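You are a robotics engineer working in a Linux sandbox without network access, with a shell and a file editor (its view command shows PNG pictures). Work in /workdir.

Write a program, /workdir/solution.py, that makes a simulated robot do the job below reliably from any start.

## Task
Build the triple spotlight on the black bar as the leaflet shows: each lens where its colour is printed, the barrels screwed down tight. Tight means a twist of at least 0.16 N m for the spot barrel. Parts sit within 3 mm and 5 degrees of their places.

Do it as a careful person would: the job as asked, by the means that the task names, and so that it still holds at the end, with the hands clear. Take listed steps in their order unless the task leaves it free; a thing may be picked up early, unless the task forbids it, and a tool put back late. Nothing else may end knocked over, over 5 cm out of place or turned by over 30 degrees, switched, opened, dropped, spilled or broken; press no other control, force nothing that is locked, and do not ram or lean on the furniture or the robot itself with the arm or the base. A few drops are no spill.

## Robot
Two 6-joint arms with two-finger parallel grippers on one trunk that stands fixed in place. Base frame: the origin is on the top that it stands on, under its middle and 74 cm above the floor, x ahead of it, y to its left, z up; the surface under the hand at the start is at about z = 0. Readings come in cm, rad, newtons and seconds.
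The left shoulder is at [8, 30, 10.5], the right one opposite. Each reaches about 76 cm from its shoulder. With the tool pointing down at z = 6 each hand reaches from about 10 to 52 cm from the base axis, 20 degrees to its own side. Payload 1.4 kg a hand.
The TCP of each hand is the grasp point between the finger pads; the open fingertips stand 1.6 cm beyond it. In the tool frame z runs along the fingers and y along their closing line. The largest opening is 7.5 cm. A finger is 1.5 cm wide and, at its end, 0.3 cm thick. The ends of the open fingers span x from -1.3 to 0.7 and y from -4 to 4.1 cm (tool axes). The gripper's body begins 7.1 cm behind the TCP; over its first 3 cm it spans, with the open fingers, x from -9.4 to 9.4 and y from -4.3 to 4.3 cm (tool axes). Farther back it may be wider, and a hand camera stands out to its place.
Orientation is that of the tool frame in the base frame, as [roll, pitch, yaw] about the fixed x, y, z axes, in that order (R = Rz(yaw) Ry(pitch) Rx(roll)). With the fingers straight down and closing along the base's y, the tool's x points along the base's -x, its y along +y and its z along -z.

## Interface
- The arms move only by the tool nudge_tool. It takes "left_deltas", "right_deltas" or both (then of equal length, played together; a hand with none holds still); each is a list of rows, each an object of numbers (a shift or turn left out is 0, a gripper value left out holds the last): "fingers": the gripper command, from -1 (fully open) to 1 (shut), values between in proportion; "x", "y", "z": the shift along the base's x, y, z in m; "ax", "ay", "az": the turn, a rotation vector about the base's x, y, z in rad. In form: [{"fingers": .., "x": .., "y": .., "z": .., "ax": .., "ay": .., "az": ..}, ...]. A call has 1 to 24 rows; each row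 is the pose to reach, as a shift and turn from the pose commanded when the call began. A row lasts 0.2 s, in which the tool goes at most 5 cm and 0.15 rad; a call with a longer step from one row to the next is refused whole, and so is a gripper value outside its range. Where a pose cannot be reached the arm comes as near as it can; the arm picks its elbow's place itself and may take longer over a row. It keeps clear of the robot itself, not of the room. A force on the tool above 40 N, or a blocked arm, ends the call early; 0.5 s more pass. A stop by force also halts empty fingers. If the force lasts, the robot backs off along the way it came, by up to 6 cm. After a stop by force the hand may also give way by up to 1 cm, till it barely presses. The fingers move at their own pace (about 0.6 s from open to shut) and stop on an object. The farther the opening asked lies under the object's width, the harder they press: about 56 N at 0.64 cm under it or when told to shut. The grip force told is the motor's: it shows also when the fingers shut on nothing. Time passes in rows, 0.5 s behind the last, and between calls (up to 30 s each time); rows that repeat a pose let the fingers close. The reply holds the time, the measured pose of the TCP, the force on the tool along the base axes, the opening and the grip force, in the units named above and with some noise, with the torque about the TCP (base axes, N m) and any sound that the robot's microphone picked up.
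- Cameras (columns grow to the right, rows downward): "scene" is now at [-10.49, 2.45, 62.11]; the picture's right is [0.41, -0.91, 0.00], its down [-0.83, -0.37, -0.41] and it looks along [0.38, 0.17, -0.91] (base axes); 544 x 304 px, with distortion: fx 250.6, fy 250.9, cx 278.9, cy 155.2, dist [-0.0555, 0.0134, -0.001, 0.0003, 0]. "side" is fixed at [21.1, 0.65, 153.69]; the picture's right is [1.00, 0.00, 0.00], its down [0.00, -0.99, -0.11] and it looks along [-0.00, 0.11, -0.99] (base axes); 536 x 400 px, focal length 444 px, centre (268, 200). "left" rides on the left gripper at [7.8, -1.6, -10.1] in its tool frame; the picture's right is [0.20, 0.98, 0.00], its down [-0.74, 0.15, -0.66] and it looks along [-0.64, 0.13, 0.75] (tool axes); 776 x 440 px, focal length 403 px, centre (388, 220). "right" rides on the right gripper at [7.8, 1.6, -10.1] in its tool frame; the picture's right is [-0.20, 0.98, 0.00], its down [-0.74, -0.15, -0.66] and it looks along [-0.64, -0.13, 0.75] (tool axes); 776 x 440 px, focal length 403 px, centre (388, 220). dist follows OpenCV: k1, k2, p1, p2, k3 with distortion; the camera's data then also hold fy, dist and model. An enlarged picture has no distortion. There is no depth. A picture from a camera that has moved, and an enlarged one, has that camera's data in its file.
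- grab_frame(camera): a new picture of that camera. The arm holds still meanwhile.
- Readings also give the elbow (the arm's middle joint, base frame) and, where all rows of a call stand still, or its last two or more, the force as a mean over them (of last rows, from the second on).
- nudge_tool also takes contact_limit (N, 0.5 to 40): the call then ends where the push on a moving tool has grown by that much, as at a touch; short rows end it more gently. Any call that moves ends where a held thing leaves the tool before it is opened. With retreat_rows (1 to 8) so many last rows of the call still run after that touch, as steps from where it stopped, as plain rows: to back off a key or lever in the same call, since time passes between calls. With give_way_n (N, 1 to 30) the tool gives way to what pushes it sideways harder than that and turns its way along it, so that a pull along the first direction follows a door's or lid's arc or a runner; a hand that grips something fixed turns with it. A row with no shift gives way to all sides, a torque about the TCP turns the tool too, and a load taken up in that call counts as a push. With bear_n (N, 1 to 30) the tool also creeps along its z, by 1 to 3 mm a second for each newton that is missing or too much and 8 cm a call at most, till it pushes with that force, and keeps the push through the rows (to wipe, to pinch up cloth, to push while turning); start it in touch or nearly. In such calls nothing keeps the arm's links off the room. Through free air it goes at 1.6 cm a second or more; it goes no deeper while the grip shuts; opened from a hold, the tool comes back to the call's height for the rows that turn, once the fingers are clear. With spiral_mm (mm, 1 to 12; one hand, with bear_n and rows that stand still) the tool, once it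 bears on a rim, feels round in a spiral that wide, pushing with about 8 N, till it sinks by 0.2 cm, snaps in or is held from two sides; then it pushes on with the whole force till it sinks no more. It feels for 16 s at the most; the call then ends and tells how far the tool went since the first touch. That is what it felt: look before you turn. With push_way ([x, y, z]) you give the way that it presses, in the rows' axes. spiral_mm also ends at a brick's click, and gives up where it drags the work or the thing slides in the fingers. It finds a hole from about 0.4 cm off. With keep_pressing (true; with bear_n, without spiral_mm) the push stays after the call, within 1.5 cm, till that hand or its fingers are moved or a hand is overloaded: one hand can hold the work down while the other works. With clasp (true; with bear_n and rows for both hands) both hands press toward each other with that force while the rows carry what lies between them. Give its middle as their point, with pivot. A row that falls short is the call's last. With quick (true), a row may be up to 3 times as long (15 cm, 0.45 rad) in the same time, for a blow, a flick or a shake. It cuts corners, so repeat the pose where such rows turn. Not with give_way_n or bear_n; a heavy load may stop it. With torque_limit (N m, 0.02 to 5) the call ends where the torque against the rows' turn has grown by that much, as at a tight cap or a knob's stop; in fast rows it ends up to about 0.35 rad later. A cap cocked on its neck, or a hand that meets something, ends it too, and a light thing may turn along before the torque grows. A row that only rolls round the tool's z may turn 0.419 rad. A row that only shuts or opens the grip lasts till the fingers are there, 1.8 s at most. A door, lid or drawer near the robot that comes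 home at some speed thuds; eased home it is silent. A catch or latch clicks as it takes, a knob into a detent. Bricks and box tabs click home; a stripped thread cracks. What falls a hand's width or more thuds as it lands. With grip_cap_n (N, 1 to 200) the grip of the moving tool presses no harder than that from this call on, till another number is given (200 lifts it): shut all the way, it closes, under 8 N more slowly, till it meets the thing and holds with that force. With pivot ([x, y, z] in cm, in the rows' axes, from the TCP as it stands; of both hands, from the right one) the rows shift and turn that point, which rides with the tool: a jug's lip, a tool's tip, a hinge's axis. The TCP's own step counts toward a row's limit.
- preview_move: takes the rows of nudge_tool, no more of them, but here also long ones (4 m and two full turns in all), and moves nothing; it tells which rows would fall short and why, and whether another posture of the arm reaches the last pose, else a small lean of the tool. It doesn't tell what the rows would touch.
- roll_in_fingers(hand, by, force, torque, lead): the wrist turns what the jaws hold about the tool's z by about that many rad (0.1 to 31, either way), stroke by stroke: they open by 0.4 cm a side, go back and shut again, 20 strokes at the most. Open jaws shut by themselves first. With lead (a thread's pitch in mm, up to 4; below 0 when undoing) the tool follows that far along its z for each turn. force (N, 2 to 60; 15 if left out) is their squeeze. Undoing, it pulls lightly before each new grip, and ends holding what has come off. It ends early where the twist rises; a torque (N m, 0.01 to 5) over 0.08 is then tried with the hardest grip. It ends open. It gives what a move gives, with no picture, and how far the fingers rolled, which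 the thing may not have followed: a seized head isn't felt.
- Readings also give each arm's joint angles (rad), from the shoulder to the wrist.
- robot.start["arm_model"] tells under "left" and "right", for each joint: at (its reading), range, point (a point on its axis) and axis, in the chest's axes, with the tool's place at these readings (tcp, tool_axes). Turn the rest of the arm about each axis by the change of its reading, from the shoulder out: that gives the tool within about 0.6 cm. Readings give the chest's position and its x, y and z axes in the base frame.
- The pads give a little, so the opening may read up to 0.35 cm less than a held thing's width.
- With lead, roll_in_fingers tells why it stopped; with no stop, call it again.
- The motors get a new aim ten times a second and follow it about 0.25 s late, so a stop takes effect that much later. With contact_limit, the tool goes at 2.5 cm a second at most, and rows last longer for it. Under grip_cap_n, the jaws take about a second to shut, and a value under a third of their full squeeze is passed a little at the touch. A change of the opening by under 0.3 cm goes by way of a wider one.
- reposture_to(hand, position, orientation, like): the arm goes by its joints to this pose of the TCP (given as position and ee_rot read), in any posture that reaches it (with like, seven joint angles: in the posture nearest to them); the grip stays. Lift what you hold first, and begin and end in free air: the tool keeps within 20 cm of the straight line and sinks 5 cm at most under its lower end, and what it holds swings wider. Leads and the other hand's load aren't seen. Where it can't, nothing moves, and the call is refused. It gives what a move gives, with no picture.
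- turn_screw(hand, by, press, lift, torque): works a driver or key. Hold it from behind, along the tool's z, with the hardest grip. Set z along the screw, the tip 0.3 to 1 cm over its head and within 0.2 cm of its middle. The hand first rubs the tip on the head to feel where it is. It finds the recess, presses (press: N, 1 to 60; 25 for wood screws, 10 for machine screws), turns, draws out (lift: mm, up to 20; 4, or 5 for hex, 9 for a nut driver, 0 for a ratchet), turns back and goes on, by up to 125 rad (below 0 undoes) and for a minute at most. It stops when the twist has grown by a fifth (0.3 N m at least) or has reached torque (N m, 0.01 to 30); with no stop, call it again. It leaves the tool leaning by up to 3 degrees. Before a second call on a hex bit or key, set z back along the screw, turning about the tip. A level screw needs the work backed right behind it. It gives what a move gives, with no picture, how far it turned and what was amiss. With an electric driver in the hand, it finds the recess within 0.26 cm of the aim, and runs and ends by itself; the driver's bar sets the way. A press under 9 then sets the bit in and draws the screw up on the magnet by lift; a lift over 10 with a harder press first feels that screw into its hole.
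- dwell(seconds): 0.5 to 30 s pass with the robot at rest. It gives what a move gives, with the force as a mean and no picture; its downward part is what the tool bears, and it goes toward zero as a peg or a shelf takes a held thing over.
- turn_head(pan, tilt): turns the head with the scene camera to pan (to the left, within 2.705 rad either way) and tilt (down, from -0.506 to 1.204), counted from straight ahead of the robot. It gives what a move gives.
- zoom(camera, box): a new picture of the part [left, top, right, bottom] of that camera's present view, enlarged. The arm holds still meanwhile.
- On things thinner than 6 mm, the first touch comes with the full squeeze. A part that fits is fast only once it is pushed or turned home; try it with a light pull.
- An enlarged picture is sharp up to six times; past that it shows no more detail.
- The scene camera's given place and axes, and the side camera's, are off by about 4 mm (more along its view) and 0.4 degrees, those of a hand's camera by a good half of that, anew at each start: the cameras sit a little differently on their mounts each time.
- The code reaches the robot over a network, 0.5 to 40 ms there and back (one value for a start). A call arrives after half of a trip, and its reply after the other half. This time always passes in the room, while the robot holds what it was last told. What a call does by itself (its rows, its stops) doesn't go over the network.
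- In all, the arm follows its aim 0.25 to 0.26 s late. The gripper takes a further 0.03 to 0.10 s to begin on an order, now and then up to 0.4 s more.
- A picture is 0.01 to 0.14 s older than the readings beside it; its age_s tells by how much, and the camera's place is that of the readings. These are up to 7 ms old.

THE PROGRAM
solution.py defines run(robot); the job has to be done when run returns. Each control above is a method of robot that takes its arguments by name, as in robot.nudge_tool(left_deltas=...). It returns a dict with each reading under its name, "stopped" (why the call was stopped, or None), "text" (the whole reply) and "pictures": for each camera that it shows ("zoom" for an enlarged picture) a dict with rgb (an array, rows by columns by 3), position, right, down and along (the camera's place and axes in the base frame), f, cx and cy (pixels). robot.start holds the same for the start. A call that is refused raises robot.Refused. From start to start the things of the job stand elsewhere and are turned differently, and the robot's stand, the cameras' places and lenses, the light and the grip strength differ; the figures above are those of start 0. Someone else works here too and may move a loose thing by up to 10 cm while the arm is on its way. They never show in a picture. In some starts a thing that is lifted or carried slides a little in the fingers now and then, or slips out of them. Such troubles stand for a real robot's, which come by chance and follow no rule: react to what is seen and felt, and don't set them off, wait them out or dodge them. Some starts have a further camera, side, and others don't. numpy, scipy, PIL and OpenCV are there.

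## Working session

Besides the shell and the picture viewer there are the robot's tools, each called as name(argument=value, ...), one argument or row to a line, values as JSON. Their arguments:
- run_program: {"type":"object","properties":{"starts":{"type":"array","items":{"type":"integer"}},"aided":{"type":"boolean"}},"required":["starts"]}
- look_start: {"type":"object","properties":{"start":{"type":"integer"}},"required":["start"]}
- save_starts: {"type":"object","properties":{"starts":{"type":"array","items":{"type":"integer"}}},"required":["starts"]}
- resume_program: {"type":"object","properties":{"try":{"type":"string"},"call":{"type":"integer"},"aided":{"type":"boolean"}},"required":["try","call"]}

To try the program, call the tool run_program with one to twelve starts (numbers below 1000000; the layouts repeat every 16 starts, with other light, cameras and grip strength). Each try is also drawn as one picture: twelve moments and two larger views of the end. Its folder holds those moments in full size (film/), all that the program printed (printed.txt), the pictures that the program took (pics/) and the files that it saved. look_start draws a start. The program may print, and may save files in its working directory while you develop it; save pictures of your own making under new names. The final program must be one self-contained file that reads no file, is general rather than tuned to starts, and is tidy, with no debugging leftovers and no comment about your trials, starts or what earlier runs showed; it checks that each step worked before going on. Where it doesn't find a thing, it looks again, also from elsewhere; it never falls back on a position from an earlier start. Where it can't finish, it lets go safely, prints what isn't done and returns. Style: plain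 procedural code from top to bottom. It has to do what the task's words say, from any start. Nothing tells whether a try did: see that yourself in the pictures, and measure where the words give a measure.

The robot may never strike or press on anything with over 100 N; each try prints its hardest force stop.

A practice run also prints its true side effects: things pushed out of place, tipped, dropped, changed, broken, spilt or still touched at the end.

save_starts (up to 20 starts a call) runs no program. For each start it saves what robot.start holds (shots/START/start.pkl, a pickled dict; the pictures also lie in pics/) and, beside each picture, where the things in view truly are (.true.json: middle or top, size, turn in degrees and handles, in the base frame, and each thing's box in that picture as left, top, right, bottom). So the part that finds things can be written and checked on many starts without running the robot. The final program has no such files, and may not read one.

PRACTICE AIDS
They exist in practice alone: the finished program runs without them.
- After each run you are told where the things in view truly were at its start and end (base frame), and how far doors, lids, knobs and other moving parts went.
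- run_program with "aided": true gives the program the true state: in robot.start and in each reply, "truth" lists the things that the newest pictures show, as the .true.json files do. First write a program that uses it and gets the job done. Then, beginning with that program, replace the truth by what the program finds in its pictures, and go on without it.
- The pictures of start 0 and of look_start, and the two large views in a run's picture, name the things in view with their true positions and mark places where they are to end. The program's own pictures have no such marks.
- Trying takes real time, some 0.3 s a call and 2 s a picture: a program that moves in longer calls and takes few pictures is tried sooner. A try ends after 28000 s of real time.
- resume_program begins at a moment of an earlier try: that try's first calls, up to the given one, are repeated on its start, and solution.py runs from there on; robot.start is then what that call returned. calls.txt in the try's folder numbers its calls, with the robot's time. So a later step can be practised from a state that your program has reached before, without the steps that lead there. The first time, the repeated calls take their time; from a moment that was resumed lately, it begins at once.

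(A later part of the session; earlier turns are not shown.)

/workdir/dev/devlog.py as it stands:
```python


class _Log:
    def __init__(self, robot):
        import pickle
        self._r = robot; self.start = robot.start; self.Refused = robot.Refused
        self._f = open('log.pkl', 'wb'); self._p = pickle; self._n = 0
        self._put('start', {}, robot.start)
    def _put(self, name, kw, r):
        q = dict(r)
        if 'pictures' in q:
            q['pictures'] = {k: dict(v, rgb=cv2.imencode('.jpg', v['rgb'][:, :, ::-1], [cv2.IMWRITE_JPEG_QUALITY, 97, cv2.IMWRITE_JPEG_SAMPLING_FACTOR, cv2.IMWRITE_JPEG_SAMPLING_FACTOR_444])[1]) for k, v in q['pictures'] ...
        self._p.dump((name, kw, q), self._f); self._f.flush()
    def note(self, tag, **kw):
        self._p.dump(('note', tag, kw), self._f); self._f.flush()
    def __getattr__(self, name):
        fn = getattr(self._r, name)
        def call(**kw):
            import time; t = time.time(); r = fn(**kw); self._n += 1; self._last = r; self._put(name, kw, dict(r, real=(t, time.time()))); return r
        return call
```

```bash
cd /workdir; ls; ls runs | tail -30; cat /tmp/r24.log | tail; wc -l src/*.py; cat build.sh
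```

```text
build.sh
dev
mont.py
pics
runs
shots
solution.py
src
start0
022_start49
022_start50
022_start51
022_start52
022_start53
022_start54
022_start57
022_start58
022_start59
022_start61
022_start62
022_start63
023_start49
023_start50
023_start51
023_start52
023_start53
023_start54
024_start64
024_start66
024_start68
024_start70
024_start71
024_start72
024_start73
024_start74
024_start75
024_start76
024_start77
024_start78
   96 src/10_head.py
  116 src/20_geom.py
  285 src/30_track.py
  150 src/35_find.py
  218 src/40_move.py
  244 src/50_plan.py
  165 src/60_map.py
  343 src/70_handle.py
  112 src/80_run.py
 1729 total
#!/bin/bash
cd /workdir
if [ "$1" = final ]; then cat src/*.py > solution.py; else cat src/*.py dev/devlog.py dev/trace.py $@ > solution.py; fi
python3 -c "import ast;ast.parse(open('/workdir/solution.py').read())" && wc -l solution.py
```

```bash
cd /workdir; cat src/10_head.py src/20_geom.py src/30_track.py
```

```text
"""Builds the triple spotlight: heat sinks, LED modules, reflector cups, lenses, barrels.

The head camera maps the table. Each grasp and each insertion is then steered by the hand's
camera, which fits edge models of the parts, and is checked by another look afterwards.
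Lengths are in cm, angles in rad, poses are 4 x 4 matrices in the base frame.
"""
import itertools
from collections import Counter

import cv2
import numpy as np
from scipy import ndimage
from scipy.spatial.transform import Rotation

HANDS = ("left", "right")
UP = np.array([0.0, 0.0, 1.0])

# The arm: joint ranges, and how far friction keeps each joint behind its command.
LOW = np.array([-2.58, -1.536, 0.035, -1.536, -1.536, -2.06])
HIGH = np.array([2.58, 2.06, 3.054, 1.536, 1.536, 2.06])
LAG_RISING = np.array([0.0087, 0.017, 0.018, 0.024, 0.018, 0.014])
LAG_FALLING = np.array([0.0087, 0.026, 0.018, 0.024, 0.018, 0.014])
READING_SIGNS = {"left": np.array([-1, 1, 1, 1, -1, -1]), "right": np.ones(6)}
WRIST_TO_TCP = np.array([4.4, 0.0, 16.63])

# A finger's outline in the tool frame: x, distance outward from the pad, z.
FINGER_INNER = np.array([[0.6, 0, 1.48], [-0.51, 0, 1.48], [-1.73, 0, 0.13], [-4.99, 0.23, -3.4]])
FINGER_OUTER = np.array([[0.6, 0.26, 1.48], [0.6, 0.75, -1.24], [0.6, 2.15, -4.6]])

# The parts, each in a frame at the middle of its underside.
# solids: cylinders (radius, bottom, top); rings: circular edges (radius, height); face: the clearest of them;
# tip: height of the fingertips in the grasp; seat: its height when fitted; depth: how far it slides in.
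PARTS = {
    "sink": dict(solids=[(2.1, 1.0, 2.8)], rings=[(2.04, 2.8), (2.1, 2.74), (2.1, 1.0)],
                 face=(2.08, 2.8), tip=1.45, seat=2.4, depth=1.0),
    "led": dict(solids=[(2.0, 0.0, 0.6), (1.35, 0.6, 1.2)],
                rings=[(2.0, 0.6), (2.0, 0.0), (1.35, 0.6), (1.35, 1.2), (1.04, 1.2)],
                face=(2.0, 0.6), tip=0.14, seat=5.2, depth=0.8),
    "cup": dict(solids=[(2.2, 0.5, 2.3)], rings=[(1.96, 2.3), (2.2, 2.3), (2.2, 0.5)],
                face=(2.1, 2.3), tip=1.0, seat=5.9, depth=0.5),
    "lens": dict(solids=[(2.2, 0.4, 1.2)], rings=[(2.12, 1.2), (2.2, 1.115), (2.2, 0.4)],
                 face=(2.17, 1.15), tip=0.72, seat=7.8, depth=0.4),
    "barrel": dict(solids=[(2.8, 0.0, 7.0)], rings=[(1.93, 7.0), (2.72, 7.0), (2.8, 6.9), (2.8, 0.0)],
                   face=(1.93, 7.0), tip=4.2, seat=2.4, depth=6.6),
}
ORDER, KEYED = list(PARTS), ("sink", "led")
SEATS = (-10.0, 0.0, 10.0)
PIN_OFFSET, PIN_RADIUS = 1.7, 0.2
NOTCH_HALF_WIDTH, NOTCH_ROOT = 0.26, 1.45
BAR_HALF_LENGTH, BAR_HALF_WIDTH, BAR_TOP = 15.4, 4.2, 2.4
COLLAR_RADIUS, COLLAR_TOP, POCKET = 2.33, 3.4, (1.54, 1.04)

# How the parts look along circles (radius, height[, half of the arc that faces the camera]): the ranges of
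# warmth and lightness, compared with the table's, of the lightness's spread and of its deepest dip.
GREY, EVEN = (-0.75, -0.18), (0.0, 0.09)
LOOKS = {
    ("sink", None): {(0.6, 2.8): dict(warmth=GREY, lightness=(-0.05, 9), spread=EVEN),
                     (1.2, 2.8): dict(spread=EVEN), (1.7, 3.1): dict(warmth=GREY, dip=(0.25, 9))},
    ("led", None): {(0.4, 0.7): dict(warmth=(0.3, 9)), (1.2, 1.2): dict(warmth=GREY, lightness=(0.4, 9)),
                    (1.7, 0.6): dict(warmth=GREY, lightness=(0.35, 9))},
    ("cup", None): {(1.3, 2.3): dict(warmth=GREY, lightness=(-0.6, 0.7), spread=(0.11, 9)),
                    (2.08, 2.3): dict(warmth=(-0.75, -0.1), lightness=(-9, 0.05)),
                    (2.2, 1.4, 1.0): dict(lightness=(-9, -0.2))},
    ("lens", "amber"): {(r, 1.2): dict(warmth=(0.45, 9), lightness=(-0.3, 9), dip=(0, 0.5)) for r in (0.6, 1.7)},
    ("lens", "white"): {(r, 1.2): dict(warmth=GREY, lightness=(0.45, 9), dip=(0, 0.2)) for r in (0.6, 1.2, 1.7)},
    ("lens", "blue"): {(r, 1.2): dict(warmth=(-9, -1.0), spread=(0, 0.2)) for r in (0.6, 1.7)},
    ("barrel", None): {(1.2, 7.0): dict(warmth=(-0.75, 0.1), lightness=(-9, 0.3)),
                       (2.36, 7.0): dict(warmth=GREY, lightness=(0.5, 9), spread=(0, 0.15)),
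                       (2.8, 5.0, 1.0): dict(warmth=GREY, lightness=(0.0, 9))},
}
MAP_LOW, MAP_HIGH = np.array([-20.0, -85.0]), np.array([85.0, 85.0])

# The grasps to choose from.
TILTS = np.array([0.0, 0.1, 0.2, 0.3, 0.45, 0.6, -0.2, -0.35, -0.5, -0.65])
HEADINGS = np.arange(48) * np.pi / 24

# The share of a model's edges that a picture has to confirm, and the share that leaves no doubt.
CONFIRMED, CERTAIN = 0.52, 0.66

# How far the bar may be from where it is expected, in cm and rad: after a long, a short and a tiny move.
FAR, NEAR, CLOSE = (1.2, 0.05), (0.45, 0.025), (0.2, 0.01)

# Grips in N: the light one slips on a barrel that has come down. Twists in N m, as read with the wrist's friction.
FIRM_GRIP, LIGHT_GRIP = 25, 12
SNUG_TWIST, TIGHT_TWIST = 0.17, 0.4

# A barrel that stops before it has been turned this far is not down.
LEAST_TURN = 4 * np.pi

# Where a hand looks for what the head cannot see: the arm's swing and reach, and the hand's turn.
LOOKOUTS = ((0.7, 16, 1.6), (0.55, 30, 1.2), (0.0, 22, 0.0), (-0.7, 20, -1.4), (0.7, 24, 0.0), (-0.7, 24, 0.0),
            (-0.5, 34, -1.4), (-0.5, 34, 1.4))

ARMS = {}


# ---------------------------------------------------------------- geometry

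def turn(vector):
    return cv2.Rodrigues(np.array(vector, float))[0]


def turn_vector(matrix):
    return Rotation.from_matrix(matrix[:3, :3]).as_rotvec()


def pose(position=(0, 0, 0), rotation=np.eye(3)):
    matrix = np.eye(4)
    matrix[:3, :3], matrix[:3, 3] = rotation, position
    return matrix


def upright(position, yaw=0.0):
    return pose(position, turn([0, 0, yaw]))


def inverse(matrix):
    return np.linalg.inv(matrix)


def carry(matrix, points):
    return np.asarray(points, float) @ matrix[:3, :3].T + matrix[:3, 3]


def raised(matrix, height):
    return pose(UP * height) @ matrix


def about(point, rotation):
    return pose(point - rotation @ point, rotation)


def yaw_of(matrix):
    return np.arctan2(matrix[1, 0] - matrix[0, 1], matrix[0, 0] + matrix[1, 1])


def lean_of(matrix):
    return np.arccos(np.clip(matrix[2, 2], -1, 1))


def wrapped(angle, period=2 * np.pi):
    return (angle + period / 2) % period - period / 2


def unit(vectors):
    return vectors / np.maximum(np.linalg.norm(vectors, axis=-1, keepdims=True), 1e-9)


def read_pose(hand, joints):
    """Forward kinematics: the tool's pose as the robot reads it."""
    rotation = turn([0, 0, joints[0]])
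    position = ARMS[hand]["shoulder"] + rotation @ [2.0, 0, 0]
    for angle, link in zip(joints[1:4], ([0, 0, 26.4], [-6.0, 0, 24.5], [0, 0, 7.4])):
        rotation = rotation @ turn([0, angle, 0])
        position = position + rotation @ link
    rotation = rotation @ turn([joints[4], 0, 0]) @ turn([0, 0, joints[5]])
    return pose(position + rotation @ WRIST_TO_TCP, rotation)


def read_joints(hand, tool):
    """Inverse kinematics of a pose as read, elbow up; None where the arm is too short."""
    wrist = carry(tool, -WRIST_TO_TCP) - ARMS[hand]["shoulder"]
    swing = np.arctan2(wrist[1], wrist[0])
    local = turn([0, 0, -swing]) @ tool[:3, :3]
    pitch = np.arctan2(local[0, 2], local[2, 2]) % (2 * np.pi)
    out = np.hypot(wrist[0], wrist[1]) - 2.0 - 7.4 * np.sin(pitch)
    high = wrist[2] - 7.4 * np.cos(pitch)
    upper, fore = 26.4, np.hypot(6.0, 24.5)
    cosine = (out ** 2 + high ** 2 - upper ** 2 - fore ** 2) / (2 * upper * fore)
    if abs(cosine) > 0.99:
        return None
    bend = np.arccos(cosine)
    shoulder = np.arctan2(out, high) - np.arctan2(fore * np.sin(bend), upper + fore * cosine)
    elbow = bend + np.arctan2(6.0, 24.5)
    return np.array([swing, shoulder, elbow, pitch - shoulder - elbow,
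                     -np.arcsin(np.clip(local[1, 2], -1, 1)), np.arctan2(local[1, 0], local[1, 1])])


def slant_at(hand, position):
    """The turn from the tool as read to the true tool; it swings round with the arm."""
    return turn(turn([0, 0, bearing(hand, position)]) @ ARMS[hand]["slant"])


def tool_pose(hand, joints):
    """The tool's true pose, as far as the camera has shown it."""
    tool = read_pose(hand, joints)
    return pose(tool[:3, 3] + UP * ARMS[hand]["rise"], slant_at(hand, tool[:3, 3]) @ tool[:3, :3])


def joints_for(hand, tool):
    return read_joints(hand, pose(tool[:3, 3] - UP * ARMS[hand]["rise"], slant_at(hand, tool[:3, 3]).T @ tool[:3, :3]))


def joint_room(joints):
    """How far the joints are from the nearest end of their ranges."""
    return -1.0 if joints is None else min((joints - LOW).min(), (HIGH - joints).min())


def tool_now(hand):
    return tool_pose(hand, ARMS[hand]["read"])


def pointing(heading, tilt=0.0):
    """Fingers down, their camera looking toward the heading, and leaning that way by the tilt."""
    return turn([0, 0, heading]) @ turn([0, -tilt, 0]) @ np.diag([-1.0, 1.0, -1.0])


def bearing(hand, point):
    offset = point[:2] - ARMS[hand]["shoulder"][:2]
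    return np.arctan2(offset[1], offset[0])


# ---------------------------------------------------------------- edge models and their fit to a picture

def circle(radius, height, centre=0.0, count=56):
    """An edge is an array of rows: a point and the direction of the edge there."""
    angle = (np.arange(count) + 0.5) * 2 * np.pi / count
    cos, sin = np.cos(angle), np.sin(angle)
    return np.c_[centre + radius * cos, radius * sin, np.full(count, height), -sin, cos, 0 * cos]


def segment(start, end, count):
    start, end = np.array(start, float), np.array(end, float)
    share = np.linspace(0.1, 0.9, count)[:, None]
    return np.c_[start + share * (end - start), np.tile(unit(end - start), (count, 1))]


def flanks(radius, bottom, top, eye, centre=0.0, count=5):
    """The two straight outlines of a standing cylinder."""
    toward = np.arctan2(eye[1], eye[0] - centre)
    spread = np.arccos(min(1.0, radius / np.hypot(eye[1], eye[0] - centre)))
    feet = [(centre + radius * np.cos(a), radius * np.sin(a)) for a in (toward - spread, toward + spread)]
    return np.vstack([segment((x, y, bottom), (x, y, top), count) for x, y in feet])


def keyed_edges(kind, eye):
    """The edges that show how a part is turned: a sink's pins, an LED's notches."""
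    edges = []
    for side in (-1, 1):
        if kind == "sink":
            edges.append(flanks(PIN_RADIUS, 2.8, 3.35, eye, side * PIN_OFFSET, 6))
        if kind == "led":
            root, rim = side * NOTCH_ROOT, side * 1.98
            edges.append(segment((root, -NOTCH_HALF_WIDTH, 0.6), (root, NOTCH_HALF_WIDTH, 0.6), 4))
            for y in (-NOTCH_HALF_WIDTH, NOTCH_HALF_WIDTH):
                edges += [segment((root, y, 0.6), (rim, y, 0.6), 6), segment((rim, y, 0), (rim, y, 0.6), 4)]
    return edges


def bar_edges(eye):
    edges = []
    for x in SEATS:
        edges += [circle(COLLAR_RADIUS, COLLAR_TOP, x, 40), circle(2.42, BAR_TOP, x, 40)]
        corners = [(x + i * POCKET[0], j * POCKET[1], COLLAR_TOP) for i, j in ((1, 1), (-1, 1), (-1, -1), (1, -1))]
        edges += [segment(a, b, 7) for a, b in zip(corners, corners[1:] + corners[:1])]
    for side in (-1, 1):
        y, x = side * BAR_HALF_WIDTH, side * BAR_HALF_LENGTH
        height = 0.0 if side * eye[1] > 6 else BAR_TOP - 0.1
        edges.append(segment((-18, y, height), (18, y, height), 100))
        height = 0.0 if side * eye[0] > 17 else BAR_TOP - 0.1
        edges.append(segment((x, -4.2, height), (x, 4.2, height), 24))
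    return edges


def edges_of(kind, eye):
    if kind == "bar":
        return np.vstack(bar_edges(eye))
    rings = np.vstack([circle(radius, height) for radius, height in PARTS[kind]["rings"]])
    if kind == "led":
        rings = rings[(np.abs(rings[:, 1]) > NOTCH_HALF_WIDTH + 0.05) | (np.abs(rings[:, 0]) < 1.5)]
    return np.vstack([rings] + [flanks(*solid, eye) for solid in PARTS[kind]["solids"]] + keyed_edges(kind, eye))


def solids_of(kind, placed):
    if kind == "bar":
        return [(placed @ pose((x, 0, 0)), COLLAR_RADIUS, BAR_TOP, COLLAR_TOP) for x in SEATS]
    return [(placed, *solid) for solid in PARTS[kind]["solids"]]


def hidden(points, eye, solids, margin):
    """Which points lie behind one of the cylinders, these being grown by the margin."""
    result = np.zeros(len(points), bool)
    for placed, radius, bottom, top in solids:
        start = carry(inverse(placed), points)
        ray = carry(inverse(placed), eye) - start
        ends = (np.array([[bottom - margin], [top + margin]]) - start[:, 2]) / ray[:, 2]
        first, last = np.maximum(ends.min(0), 0), np.minimum(ends.max(0), 1)
        nearest = -(start[:, :2] * ray[:, :2]).sum(1) / np.maximum((ray[:, :2] ** 2).sum(1), 1e-9)
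        closest = start[:, :2] + np.clip(nearest, first, np.maximum(first, last))[:, None] * ray[:, :2]
        result |= (first < last) & (np.linalg.norm(closest, axis=1) < radius + margin)
    return result


def project(view, points):
    local = carry(inverse(view["pose"]), points)
    return local[..., :2] / np.maximum(local[..., 2:], 0.5) * view["f"] + view["centre"]


def sample(image, pixels):
    pixels = np.clip(pixels - 0.5, -1e4, 1e4).astype(np.float32)
    return cv2.remap(image, pixels[..., 0], pixels[..., 1], cv2.INTER_LINEAR, borderMode=cv2.BORDER_REPLICATE)


def in_frame(view, pixels, border=3):
    return ((pixels > border) & (pixels < np.array(view["rgb"].shape[1::-1]) - border)).all(-1)


def finger_points(width, side):
    outline = np.vstack([FINGER_INNER, [[-8.5, 0.3, -6.5], [-8.5, 3.0, -6.5]], FINGER_OUTER, [[0.6, 0, -6.5]]])
    return (outline + [0, width / 2, 0]) * [1, side, 1]


def behind_fingers(view, points):
    result = np.zeros(len(points), bool)
    if "tool" not in view:
        return result
    pixels = project(view, points)
    across = carry(inverse(view["tool"]), points)[:, 1]
    for side in (-1, 1):
        hull = cv2.convexHull(project(view, carry(view["tool"], finger_points(view["width"], side))).astype(np.float32))
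        for index in np.flatnonzero(side * across > view["width"] / 2 + 0.15):
            result[index] |= cv2.pointPolygonTest(hull, tuple(pixels[index].tolist()), True) > -view["f"] * 0.01
    return result


def visible_edges(view, group, placed, blockers=()):
    """The edges in view, in the base frame, of a rigid group of (kind, pose within the group)."""
    eye = view["pose"][:3, 3]
    edges, own = [], []
    for kind, local in group:
        member = placed @ local
        rows = finger_edges(view["width"]) if kind == "fingers" else edges_of(kind, carry(inverse(member), eye))
        edges.append(np.c_[carry(member, rows[:, :3]), rows[:, 3:] @ member[:3, :3].T])
        own += [] if kind == "fingers" else solids_of(kind, member)
    edges = np.vstack(edges)
    others = [solid for kind, member in blockers for solid in solids_of(kind, member)]
    points = edges[:, :3]
    unseen = hidden(points, eye, own, -0.04) | hidden(points, eye, others, 0.12) | behind_fingers(view, points)
    return edges[~unseen & in_frame(view, project(view, points))]


def finger_edges(width):
    edges = []
    for side, outline in itertools.product((-1, 1), (FINGER_INNER, FINGER_OUTER)):
        corners = (outline + [0, width / 2, 0]) * [1, side, 1]
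        edges += [segment(a, b, 14) for a, b in zip(corners, corners[1:])]
    return np.vstack(edges)


def edge_pixels(view, edges):
    """Where the edges lie in the picture, and their unit normals there."""
    pixels = project(view, edges[:, :3])
    along = unit(project(view, edges[:, :3] + 0.01 * edges[:, 3:]) - pixels)
    return pixels, np.c_[along[:, 1], -along[:, 0]]


def direction_field(rgb, blur):
    """Per pixel, the direction of the edge as a doubled angle, its length near 1 on a clear edge."""
    image = cv2.GaussianBlur(np.sqrt(rgb.astype(np.float32)), (0, 0), blur)
    dx, dy = cv2.Sobel(image, -1, 1, 0) * blur / 8, cv2.Sobel(image, -1, 0, 1) * blur / 8
    strength = np.sqrt((dx * dx + dy * dy).sum(2))
    field = np.dstack([(dx * dx - dy * dy).sum(2), 2 * (dx * dy).sum(2)])
    return field / ((strength + 1e-6) * (strength + 0.35))[..., None]


def agreement(field, pixels, normals):
    values = sample(field, pixels)
    return (values[..., 0] * (normals[:, 0] ** 2 - normals[:, 1] ** 2)
            + values[..., 1] * 2 * normals[:, 0] * normals[:, 1]).mean(-1)


def pixels_per_cm(view, point):
    return view["f"] / max(carry(inverse(view["pose"]), point)[2], 1.0)


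def thinned(view, edges, spacing):
    """Edges spread evenly over the picture, about so many cm apart."""
    cells = project(view, edges[:, :3]) // (spacing * pixels_per_cm(view, edges[:, :3].mean(0)))
    return edges[np.unique(cells, axis=0, return_index=True)[1]]


def rigid_moves(shifts, turns, centre):
    moves = np.tile(np.eye(4), (len(shifts), 1, 1))
    moves[:, :3, :3] = Rotation.from_rotvec(turns).as_matrix()
    moves[:, :3, 3] = shifts + centre - moves[:, :3, :3] @ centre
    return moves


def ranking(view, edges, moves, blur):
    """Sorts many small rigid moves by how well the edges then agree with the picture, the best first."""
    edges = edges[::len(edges) // 200 + 1]
    field = direction_field(view["rgb"], max(1.0, blur * pixels_per_cm(view, edges[:, :3].mean(0))))
    normals = edge_pixels(view, edges)[1]
    scores = []
    for some in np.array_split(moves, len(moves) // 2000 + 1):
        points = edges[:, :3] @ some[:, :3, :3].transpose(0, 2, 1) + some[:, None, :3, 3]
        scores.append(agreement(field, project(view, points), normals))
    return np.argsort(-np.concatenate(scores))


def search_shift(view, edges, reach, depth_reach):
    """The best shift across and along the line of sight."""
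    if len(edges) < 20:
        return np.eye(4)
    sight = unit(edges[:, :3].mean(0) - view["pose"][:3, 3])
    across = unit(np.cross(sight, view["pose"][:3, 1]))
    step = max(reach / 20, 0.05)
    grid = np.arange(-reach, reach + 1e-6, step)
    depths = np.linspace(-depth_reach, depth_reach, 2 * int(depth_reach / 0.45) + 3)
    shifts = np.stack(np.meshgrid(grid, grid, depths), -1).reshape(-1, 3) @ [across, np.cross(sight, across), sight]
    moves = rigid_moves(shifts, 0 * shifts, np.zeros(3))
    return moves[ranking(view, edges, moves, 0.7 * step)[0]]


def search_moves(view, edges, centre, doubt):
    """A few likely moves within a doubt of so many cm and rad, from a scatter that is narrowed stage by stage."""
    if len(edges) < 20:
        return []
    scatter = np.random.default_rng(0).normal
    tries = scatter(size=(int(25000 * doubt[0]), 6)) * np.repeat(doubt, 3)
    for blur in np.geomspace(max(doubt[0] / 5, 0.08), 0.06, 2 + int(3 * doubt[0])):
        moves = rigid_moves(tries[:, :3], tries[:, 3:], centre)
        best = ranking(view, thinned(view, edges, 2 * blur), moves, blur)[:200]
        steps = scatter(size=(6000, 6)) * blur * np.repeat((1, min(0.12, 2 * doubt[1] / doubt[0])), 3)
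        tries = np.vstack([tries[best], np.repeat(tries[best], 30, axis=0) + steps])
    kept = []
    for index, option in zip(best, tries * np.repeat((1, 8), 3)):
        if all(np.linalg.norm(option - other) > 0.5 for _, other in kept):
            kept.append((index, option))
    return [moves[index] for index, _ in kept[:4]]


def search_yaw(view, kind, placed, reach=np.pi / 2):
    """Turns a sink or an LED to where its pins or notches agree best with the picture."""
    if kind not in KEYED:
        return placed
    eye = view["pose"][:3, 3]
    field = direction_field(view["rgb"], max(1.0, 0.04 * pixels_per_cm(view, placed[:3, 3])))
    options, scores = [placed @ upright((0, 0, 0), yaw) for yaw in np.arange(-reach, reach, 0.025)], []
    for option in options:
        rows = np.vstack(keyed_edges(kind, carry(inverse(option), eye)))
        edges = np.c_[carry(option, rows[:, :3]), rows[:, 3:] @ option[:3, :3].T]
        edges = edges[~hidden(edges[:, :3], eye, solids_of(kind, option), -0.04)]
        pixels, normals = edge_pixels(view, edges)
        scores.append(agreement(field, pixels[None], normals)[0] * len(edges))
    return options[int(np.argmax(scores))]


def edge_offsets(image, pixels, normals, reach):
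    """Along each normal, how far off the likeliest edge lies, and how clear it is."""
    steps = np.arange(-reach - 1, reach + 1.01, 0.5)
    line = pixels[:, None] + steps[None, :, None] * normals[:, None]
    along = np.c_[-normals[:, 1], normals[:, 0]][:, None]
    profile = sum(sample(image, line + k * along) for k in (-1.5, 0, 1.5)) / 3
    slope = np.linalg.norm(profile[:, 2:] - profile[:, :-2], axis=2)
    before, here, after = slope[:, :-2], slope[:, 1:-1], slope[:, 2:]
    score = np.where((here >= after) & (here > before), np.sqrt(here) * np.exp(-(steps[2:-2] / reach) ** 2), 0)
    pick = np.arange(len(pixels)), score.argmax(1)
    curve = np.minimum(before[pick] - 2 * here[pick] + after[pick], -1e-9)
    offsets = steps[2:-2][pick[1]] + np.clip(0.25 * (before[pick] - after[pick]) / curve, -0.5, 0.5)
    return offsets, np.clip(here[pick] / 0.35, 0, 1) ** 2 * (score.max(1) > 0)


def fit_edges(view, group, placed, spread, blockers=(), reach=0.25):
    """Refines the pose of a group. The spread tells how far its place, lean and yaw may be off.

    Returns the pose and the share of the edges in view that the picture confirms.
    """
    image = cv2.GaussianBlur(np.sqrt(view["rgb"].astype(np.float32)), (0, 0), 1.0)
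    edges = visible_edges(view, group, placed, blockers)
    if len(edges) < 20:
        return placed, 0.0
    anchor = carry(inverse(placed), edges[:, :3].mean(0))
    scale = pixels_per_cm(view, carry(placed, anchor))
    stiffness = np.diag(1 / np.array(spread)[[0, 0, 0, 1, 1, 2]] ** 2)
    moved, confirmed = np.zeros(6), 0.0
    for window in np.maximum(np.r_[reach, reach, np.geomspace(reach, 0.04, 8)] * scale, 2.0):
        edges = visible_edges(view, group, placed, blockers)
        if len(edges) < 20:
            return placed, 0.0
        pixels, normals = edge_pixels(view, edges)
        offsets, clarity = edge_offsets(image, pixels, normals, window)
        local = carry(inverse(view["pose"]), edges[:, :3])
        pull = np.c_[normals, -(normals * local[:, :2]).sum(1) / local[:, 2]] * view["f"] / local[:, 2:]
        pull = pull @ view["pose"][:3, :3].T @ placed[:3, :3]
        jacobian = np.c_[pull, np.cross(carry(inverse(placed), edges[:, :3]) - anchor, pull)]
        step, noise = np.zeros(6), max(1.0, 0.025 * scale)
        for softness in (0.8, 0.5, 0.35, 0.3, 0.3):
            weights = clarity / (1 + ((offsets - jacobian @ step) / (softness * window)) ** 2) ** 2 / noise ** 2
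            step = np.linalg.solve(jacobian.T @ (jacobian * weights[:, None]) + stiffness,
                                   jacobian.T @ (weights * offsets) - stiffness @ moved)
        moved += step
        placed = placed @ pose(step[:3]) @ about(anchor, turn(step[3:]))
        confirmed = np.mean((clarity > 0.25) & (np.abs(offsets - jacobian @ step) < max(1.3, 0.04 * scale)))
    return placed, confirmed
```

```bash
cd /workdir; cat src/35_find.py src/40_move.py
```

```text
# ---------------------------------------------------------------- finding things in a picture

def ground_points(view, pixels, height):
    """Where the rays through the pixels meet a level plane."""
    rays = np.c_[(pixels - view["centre"]) / view["f"], np.ones(len(pixels))] @ view["pose"][:3, :3].T
    eye = view["pose"][:3, 3]
    return eye + rays * (eye[2] - height) / np.maximum(-rays[:, 2:], 0.3)


def shades(view):
    """Per pixel, how much warmer and how much lighter than the table it is, as logarithms."""
    if "shades" not in view:
        image = np.log(cv2.GaussianBlur(view["rgb"].astype(np.float32), (0, 0), 1.0) + 8)
        image = np.dstack([image[..., 0] - image[..., 2], image.mean(2)])
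        brown = image[::4, ::4][np.abs(image[::4, ::4, 0] - 0.5) < 0.28]
        view["shades"] = (image - (np.median(brown, axis=0) if len(brown) > 200 else [0.5, 4.7])).astype(np.float32)
    return view["shades"]


def level_grid(low, high, step, height):
    x, y = np.meshgrid(np.arange(low[0], high[0], step), np.arange(low[1], high[1], step), indexing="ij")
    return np.dstack([x, y, np.full(x.shape, height)])


def ring_centres(view, radius, height, step=0.15):
    """The places on the table over which a level circle of that size shows, each with its clarity."""
    rows, columns = view["rgb"].shape[:2]
    corners = ground_points(view, np.array([(0, 0), (columns, 0), (0, rows), (columns, rows)], float), height)
    low, high = np.maximum(corners.min(0)[:2], MAP_LOW), np.minimum(corners.max(0)[:2], MAP_HIGH)
    if (high - low).min() < 6:
        return []
    grid = level_grid(low, high, step, height)
    pixels = project(view, grid)
    field = direction_field(sample(view["rgb"], pixels), 1.1) * in_frame(view, pixels)[..., None]
    u, v = np.meshgrid(*[np.arange(-3, 3.01, step)] * 2)
    ring = np.exp(-((np.hypot(u, v) - radius) / step) ** 2)
    clarity = sum(cv2.filter2D(field[..., k], -1, ring / ring.sum() * wave(2 * np.arctan2(v, u)))
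                  for k, wave in enumerate((np.cos, np.sin)))
    peaks = (clarity > 0.42) & (clarity == cv2.dilate(clarity, np.ones((9, 9))))
    return list(zip(grid[peaks] * [1, 1, 0], clarity[peaks]))


def probe(view, centre, radius, height, half_arc=3.06):
    """The shades along a level circle, or along the arc of it that faces the camera."""
    toward = view["pose"][:2, 3] - centre[:2]
    angles = np.arctan2(toward[1], toward[0]) + np.linspace(-half_arc, half_arc, 40)
    points = centre + np.c_[radius * np.cos(angles), radius * np.sin(angles), np.full(40, height)]
    return sample(shades(view), project(view, points)[None])[0]


def looks_like(view, centre, look):
    for place, ranges in look.items():
        warmth, lightness = probe(view, centre, *place).T
        least, lower, middle, upper = np.percentile(lightness, (1, 25, 50, 75))
        measures = dict(warmth=np.median(warmth), lightness=middle, spread=upper - lower, dip=middle - least)
        if not all(low <= measures[name] <= high for name, (low, high) in ranges.items()):
            return False
    return True


def spot_parts(view):
    """The parts that stand on the table in this picture."""
    things = []
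    for kind, part in PARTS.items():
        radius, height = part["face"]
        for centre, clarity in ring_centres(view, radius, height):
            whole = in_frame(view, project(view, centre + UP * height), radius * pixels_per_cm(view, centre))
            if whole and np.mean(np.abs(probe(view, centre, extent(kind)[0] + 1.2, 0.0)[:, 0]) < 0.21) > 0.3:
                things += [dict(kind=kind, colour=colour, pose=upright(centre), clarity=clarity)
                           for (name, colour), look in LOOKS.items() if name == kind and looks_like(view, centre, look)]
    return distinct(things)


def distance(thing, other):
    return np.linalg.norm((thing["pose"] - other["pose"])[:2, 3])


def distinct(things):
    kept = []
    for thing in sorted(things, key=lambda thing: -thing["clarity"]):
        if all(distance(thing, other) > 3.5 for other in kept):
            kept.append(thing)
    return kept


def share_of_views(views, test, height, step):
    """A map of the table: the share of the pictures of each place in which its shade passes the test."""
    grid = level_grid(MAP_LOW, MAP_HIGH, step, height)
    passed, seen = np.zeros((2, *grid.shape[:2]), np.float32)
    for view in views:
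        pixels = project(view, grid)
        passed += test(sample(shades(view), pixels)) & in_frame(view, pixels)
        seen += in_frame(view, pixels)
    return passed / np.maximum(seen, 1)


def spot_bar(views, step=0.5):
    """The pose of a dark oblong of the bar's size that has brass at its seats."""
    dark = share_of_views(views, lambda shade: (shade[..., 0] < -0.2) & (shade[..., 1] < 0), BAR_TOP, step)
    brass = share_of_views(views, lambda shade: shade[..., 0] > 0.3, COLLAR_TOP, step)
    offsets = level_grid((-19, -19), (19.1, 19.1), step, 0.0)
    best = (-np.inf, None)
    for yaw in np.arange(0, np.pi, 0.04):
        x, y, _ = np.abs(offsets @ turn([0, 0, yaw])).transpose(2, 0, 1)
        outside = np.maximum(x - BAR_HALF_LENGTH, y - BAR_HALF_WIDTH)
        from_seat = np.hypot(np.minimum(x, np.abs(x - SEATS[2])), y)
        terms = ((dark, (outside < 0) & (from_seat > 3), 1.0), (dark, np.abs(outside - 1.6) < 1.0, -1.0),
                 (brass, np.abs(from_seat - 2.0) < 0.5, 0.5))
        match = sum(cv2.filter2D(layer, -1, weight * mask / mask.sum()) for layer, mask, weight in terms)
        if match.max() > best[0]:
            cell = np.array(np.unravel_index(match.argmax(), match.shape))
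            best = (match.max(), upright((*(MAP_LOW + step * cell), 0), yaw))
    return best[1]


def printed_warmth(view, bar):
    """For each seat, how much warmer (amber) or colder (blue) than the bar the print beside it is."""
    strips = []
    for x in SEATS:
        strip = level_grid((-2.4, 2.8), (2.4, 3.95), 0.07, BAR_TOP).reshape(-1, 3)
        points = carry(bar, np.vstack([strip, strip * [1, -1, 1]]) + [x, 0, 0])
        pixels = project(view, points)
        seen = in_frame(view, pixels) & ~hidden(points, view["pose"][:3, 3], solids_of("bar", bar), 0.25)
        strips.append(sample(shades(view), pixels[None])[0][seen, 0])
    if min(map(len, strips)) < 500:
        return np.zeros(len(SEATS))
    return np.array([np.percentile(strip, (8, 92)).sum() - 2 * np.median(strip) for strip in strips])


def shows_on_seat(view, bar, seat, kind, leeway):
    """Whether that kind of part is uppermost on a seat. A fitted barrel is not dark inside."""
    looks = [{place: ranges for place, ranges in look.items() if kind != "barrel" or place[0] > 2}
             for (name, _), look in LOOKS.items() if name == kind]
    places = level_grid((-leeway, -leeway), (leeway + 0.1, leeway + 0.1), 0.25, PARTS[kind]["seat"]).reshape(-1, 3)
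    return any(looks_like(view, carry(bar, place + [SEATS[seat], 0, 0]), look) for place in places for look in looks)


def overhang_map(views):
    """For each square cm, how far it lies beyond the bare table: under the leaflet, a carton or past an edge."""
    bare = share_of_views(views, lambda shade: (np.abs(shade + [0.04, 0]) < [0.16, 0.65]).all(-1), 0.0, 1.0) > 0.1
    bare = cv2.morphologyEx(bare.astype(np.uint8), cv2.MORPH_OPEN, np.ones((3, 3)))
    patches = ndimage.label(bare)[0]
    large = np.bincount(patches.ravel())[patches] > 60
    grid = level_grid(MAP_LOW, MAP_HIGH, 1.0, 0.0)
    robot = (clearances(grid.reshape(-1, 3), np.array(robot_columns(None))) < 2).reshape(bare.shape)
    bare = ndimage.distance_transform_edt(~(bare.astype(bool) & large | robot)) <= 5
    bare = ndimage.distance_transform_edt(ndimage.binary_fill_holes(bare)) > 5
    return (ndimage.distance_transform_edt(~bare) - ndimage.distance_transform_edt(bare)).astype(np.float32)


# ---------------------------------------------------------------- moving

def take_readings(reply):
    for hand in HANDS:
        angles = np.array(reply[hand + "_joint angles"])[[0, 1, 3, 4, 5, 6]] - [0, 0, 0, 0, np.pi / 2, 0]
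        ARMS[hand].update(read=angles * READING_SIGNS[hand], width=reply[hand + "_grip_width"],
                          twist=reply[hand + "_wrist_torque"][2])
    return reply


def camera_pose(picture):
    left, _, right = np.linalg.svd(np.array([picture["right"], picture["down"], picture["along"]]).T)
    return pose(picture["position"], left @ right)


def set_up_arms(robot):
    """Each arm's record. read: the joints' readings; command: what they were last told; slant and rise: the
    readings' error; errors: all earlier values of these two; mishaps: the poses at which a step failed.
    """
    for hand in HANDS:
        points = np.array(robot.start["arm_model"][hand]["point"]) + robot.start["chest position"]
        ARMS[hand] = dict(shoulder=np.array([points[0, 0], points[0, 1], points[1, 2]]), slant=np.zeros(3),
                          rise=0.0, errors=[np.zeros(4)], way=np.ones(6), fingers=-1.0, held=None, mishaps=[],
                          checked=False)
    take_readings(robot.start)
    for hand in HANDS:
        arm, picture = ARMS[hand], robot.start["pictures"][hand]
        arm["command"] = arm["read"].copy()
        arm["drawn mount"] = inverse(tool_now(hand)) @ camera_pose(picture)
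        arm["mount"] = arm["drawn mount"].copy()


def lag(way):
    return np.where(way > 0, LAG_RISING, -LAG_FALLING)


def send(robot, hand, commands, **options):
    """Plays joint commands as rows of the tool's pose, splitting those that are too long."""
    arm = ARMS[hand]
    steps, last = [], arm["command"]
    for command in commands:
        change = inverse(read_pose(hand, last)) @ read_pose(hand, command)
        count = int(max(np.linalg.norm(change[:3, 3]) / 4.5, np.linalg.norm(turn_vector(change)) / 0.135)) + 1
        steps += list(np.linspace(last, command, count + 1)[1:])
        last = command
    for first in range(0, len(steps), 24):
        origin, rows = read_pose(hand, arm["command"]), []
        for command in steps[first:first + 24]:
            tool = read_pose(hand, command)
            values = np.r_[(tool - origin)[:3, 3] / 100, turn_vector(tool @ inverse(origin)), arm["fingers"]]
            rows.append(dict(zip(("x", "y", "z", "ax", "ay", "az", "fingers"), values.tolist())))
        reply = take_readings(robot.nudge_tool(**{hand + "_deltas": rows}, **options))
        arm["command"] = arm["read"].copy() if reply["stopped"] else command
        if reply["stopped"]:
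            break
    return reply


def follow(robot, hand, path, free=True, **options):
    """Leads the joints along a path, each command running ahead by the joint's friction.

    In free air, whatever a joint misses at the end corrects the record of its command.
    """
    arm = ARMS[hand]
    commands, last, run_up = [], arm["read"], np.zeros(6)
    for joints in list(path) + [path[-1]] * 2:
        aim = np.clip(joints, LOW + 0.03, HIGH - 0.03)
        way = np.where(np.abs(aim - last) > 1e-5, np.sign(aim - last), arm["way"])
        run_up = np.where(way == arm["way"], run_up, 0) + np.abs(aim - last)
        commands.append(aim + lag(way))
        arm["way"], last = way, aim
    reply = send(robot, hand, commands, **options)
    if arm["held"] and arm["width"] < arm["held"]["width"] - 1.0:
        kind, arm["held"] = arm["held"]["kind"], None
        raise Setback("a %s slipped out of the %s hand" % (kind, hand))
    if free and reply["stopped"]:
        raise Setback("the %s arm was stopped: %s" % (hand, reply["stopped"]))
    if free:
        miss = arm["read"] - last
        small = np.clip(miss, -0.006, 0.006)
        arm["command"] = arm["command"] + miss - small * np.where(run_up > 0.012, 0.4, 1.0)
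    return reply


def nearest_joints(hand, tool):
    """Joints for the pose, leaning the tool outward as little as the arm's reach demands."""
    side = turn([0, 0, bearing(hand, tool[:3, 3])]) @ [0, -1.0, 0]
    for tilt in np.arange(0, 1.0, 0.01):
        joints = joints_for(hand, about(tool[:3, 3], turn(side * tilt)) @ tool)
        if joints is not None and joints[3] < HIGH[3] - 0.035:
            return joints
    raise Setback("a place is out of the %s arm's reach" % hand)


def straight(hand, start, end, step=2.0):
    twist = turn_vector(end @ inverse(start))
    shift = (end - start)[:3, 3]
    count = int(max(np.linalg.norm(shift) / step, np.linalg.norm(twist) / (0.05 * step))) + 1
    return [nearest_joints(hand, pose(start[:3, 3] + share * shift, turn(share * twist) @ start[:3, :3]))
            for share in np.linspace(0, 1, count + 1)[1:]]


def glide(robot, hand, tool, step=2.0, **options):
    return follow(robot, hand, straight(hand, tool_now(hand), tool, step), **options)


def run_in(hand, tool, height):
    """A path that ends by coming straight down, with every joint last moving the same way each time."""
    top = raised(tool, height)
    above, final = nearest_joints(hand, top), nearest_joints(hand, tool)
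    back = above - np.where(final - above < -1e-4, -1, 1) * [0.012, 0.016, 0.016, 0.02, 0.02, 0.02]
    path = straight(hand, tool_now(hand), tool_pose(hand, back))
    return path + list(np.linspace(back, above, 4)) + straight(hand, top, tool, 0.25)


def settle(robot, hand, tool):
    """Comes to rest at a pose in free air. A hand that twice falls short on the same side has met something."""
    last = np.zeros(3)
    for _ in range(3):
        follow(robot, hand, run_in(hand, tool, 0.8))
        miss = (tool_now(hand) - tool)[:3, 3]
        if np.linalg.norm(miss) < 0.7:
            return
        if miss @ last > 0.6:
            break
        last = miss
    raise Setback("the %s hand is held up short of its place" % hand)


def sink_by(robot, hand, depth, **options):
    """Goes on straight down from a run-in, keeping the commands' lead over the joints."""
    arm, tool = ARMS[hand], tool_now(hand)
    path = straight(hand, tool, raised(tool, -depth), 0.25)
    return send(robot, hand, [joints + arm["command"] - arm["read"] for joints in path + path[-1:]], **options)


def relax(robot, hand):
    """Takes the load off what the hand presses on."""
    send(robot, hand, [ARMS[hand]["read"]] * 2)


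def lift(robot, hand, height):
    glide(robot, hand, raised(tool_now(hand), height), 0.8)


def set_opening(robot, hand, width, **options):
    ARMS[hand]["fingers"] = float(np.clip(1 - width / 3.75, -1, 1))
    return send(robot, hand, [ARMS[hand]["command"]] * 3, **options)


class Setback(Exception):
    """A step did not work; it may be tried again from a fresh look."""


# ---------------------------------------------------------------- looking with a hand's camera

def as_view(picture):
    return dict(rgb=picture["rgb"], pose=camera_pose(picture), f=picture["f"],
                centre=np.array([picture["cx"], picture["cy"]]))


def enlarged(robot, camera, middle, half_height):
    """A picture of part of the camera's view, which has no distortion."""
    size = np.array(robot.start["pictures"][camera]["rgb"].shape[1::-1], float)
    half = size / size[1] * np.clip(half_height, size[1] / 12, size[1] / 2)
    middle = np.clip(middle, half, size - half)
    box = np.round(np.r_[middle - half, middle + half]).astype(int).tolist()
    return as_view(robot.zoom(camera=camera, box=box)["pictures"]["zoom"])


def hand_view(robot, hand, point=None, radius=100.0):
    """A picture from the hand that shows so many cm around the point."""
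    arm, whole = ARMS[hand], aim_view(as_view(robot.start["pictures"][hand]), hand)
    point = whole["pose"][:3, 3] + 15 * whole["pose"][:3, 2] if point is None else point
    view = enlarged(robot, hand, project(whole, point), radius * pixels_per_cm(whole, point))
    joints = read_joints(hand, view["pose"] @ inverse(arm["drawn mount"]))
    if joints is not None and np.abs(joints - arm["read"]).max() < 0.05:
        arm["read"] = joints
    return aim_view(view, hand)


def aim_view(view, hand):
    tool = tool_now(hand)
    view.update(pose=tool @ ARMS[hand]["mount"], tool=tool, width=ARMS[hand]["width"])
    return view


def level(hand, view, placed, height=0.0, yaw=None):
    """Corrects the arm's readings so that a thing seen stands upright at its height; gives its pose then."""
    arm, point = ARMS[hand], tool_now(hand)[:3, 3]
    rotation = turn(unit(np.cross(placed[:3, 2], UP)) * lean_of(placed))
    if yaw is not None:
        rotation = turn([0, 0, wrapped(yaw - yaw_of(rotation @ placed[:3, :3]))]) @ rotation
    placed = about(point, rotation) @ placed
    slant = turn([0, 0, -bearing(hand, point)]) @ turn_vector(rotation @ slant_at(hand, point))
    rise = arm["rise"] + height - placed[2, 3]
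    if np.linalg.norm(slant) > 0.22 or abs(rise) > 2.5:
        raise Setback("a sighting does not fit the %s arm's readings" % hand)
    arm.update(slant=slant, rise=rise)
    arm["errors"].append(np.r_[slant, rise])
    aim_view(view, hand)
    return raised(placed, height - placed[2, 3])


def calibrate_mount(robot, hand):
    """Finds how the camera really sits on the hand from the outline of the open fingers."""
    arm = ARMS[hand]
    tool = tool_now(hand)
    view = hand_view(robot, hand, carry(tool, (0, 0, -1)), 5.0)
    del view["tool"]
    group = [("fingers", np.eye(4))]
    seen = search_shift(view, visible_edges(view, group, tool), 0.8, 0.9) @ tool
    seen, confirmed = fit_edges(view, group, seen, (0.3, 0.006, 0.006))
    if confirmed > 0.6:
        arm["mount"] = inverse(seen) @ view["pose"]
    return confirmed > 0.6
```

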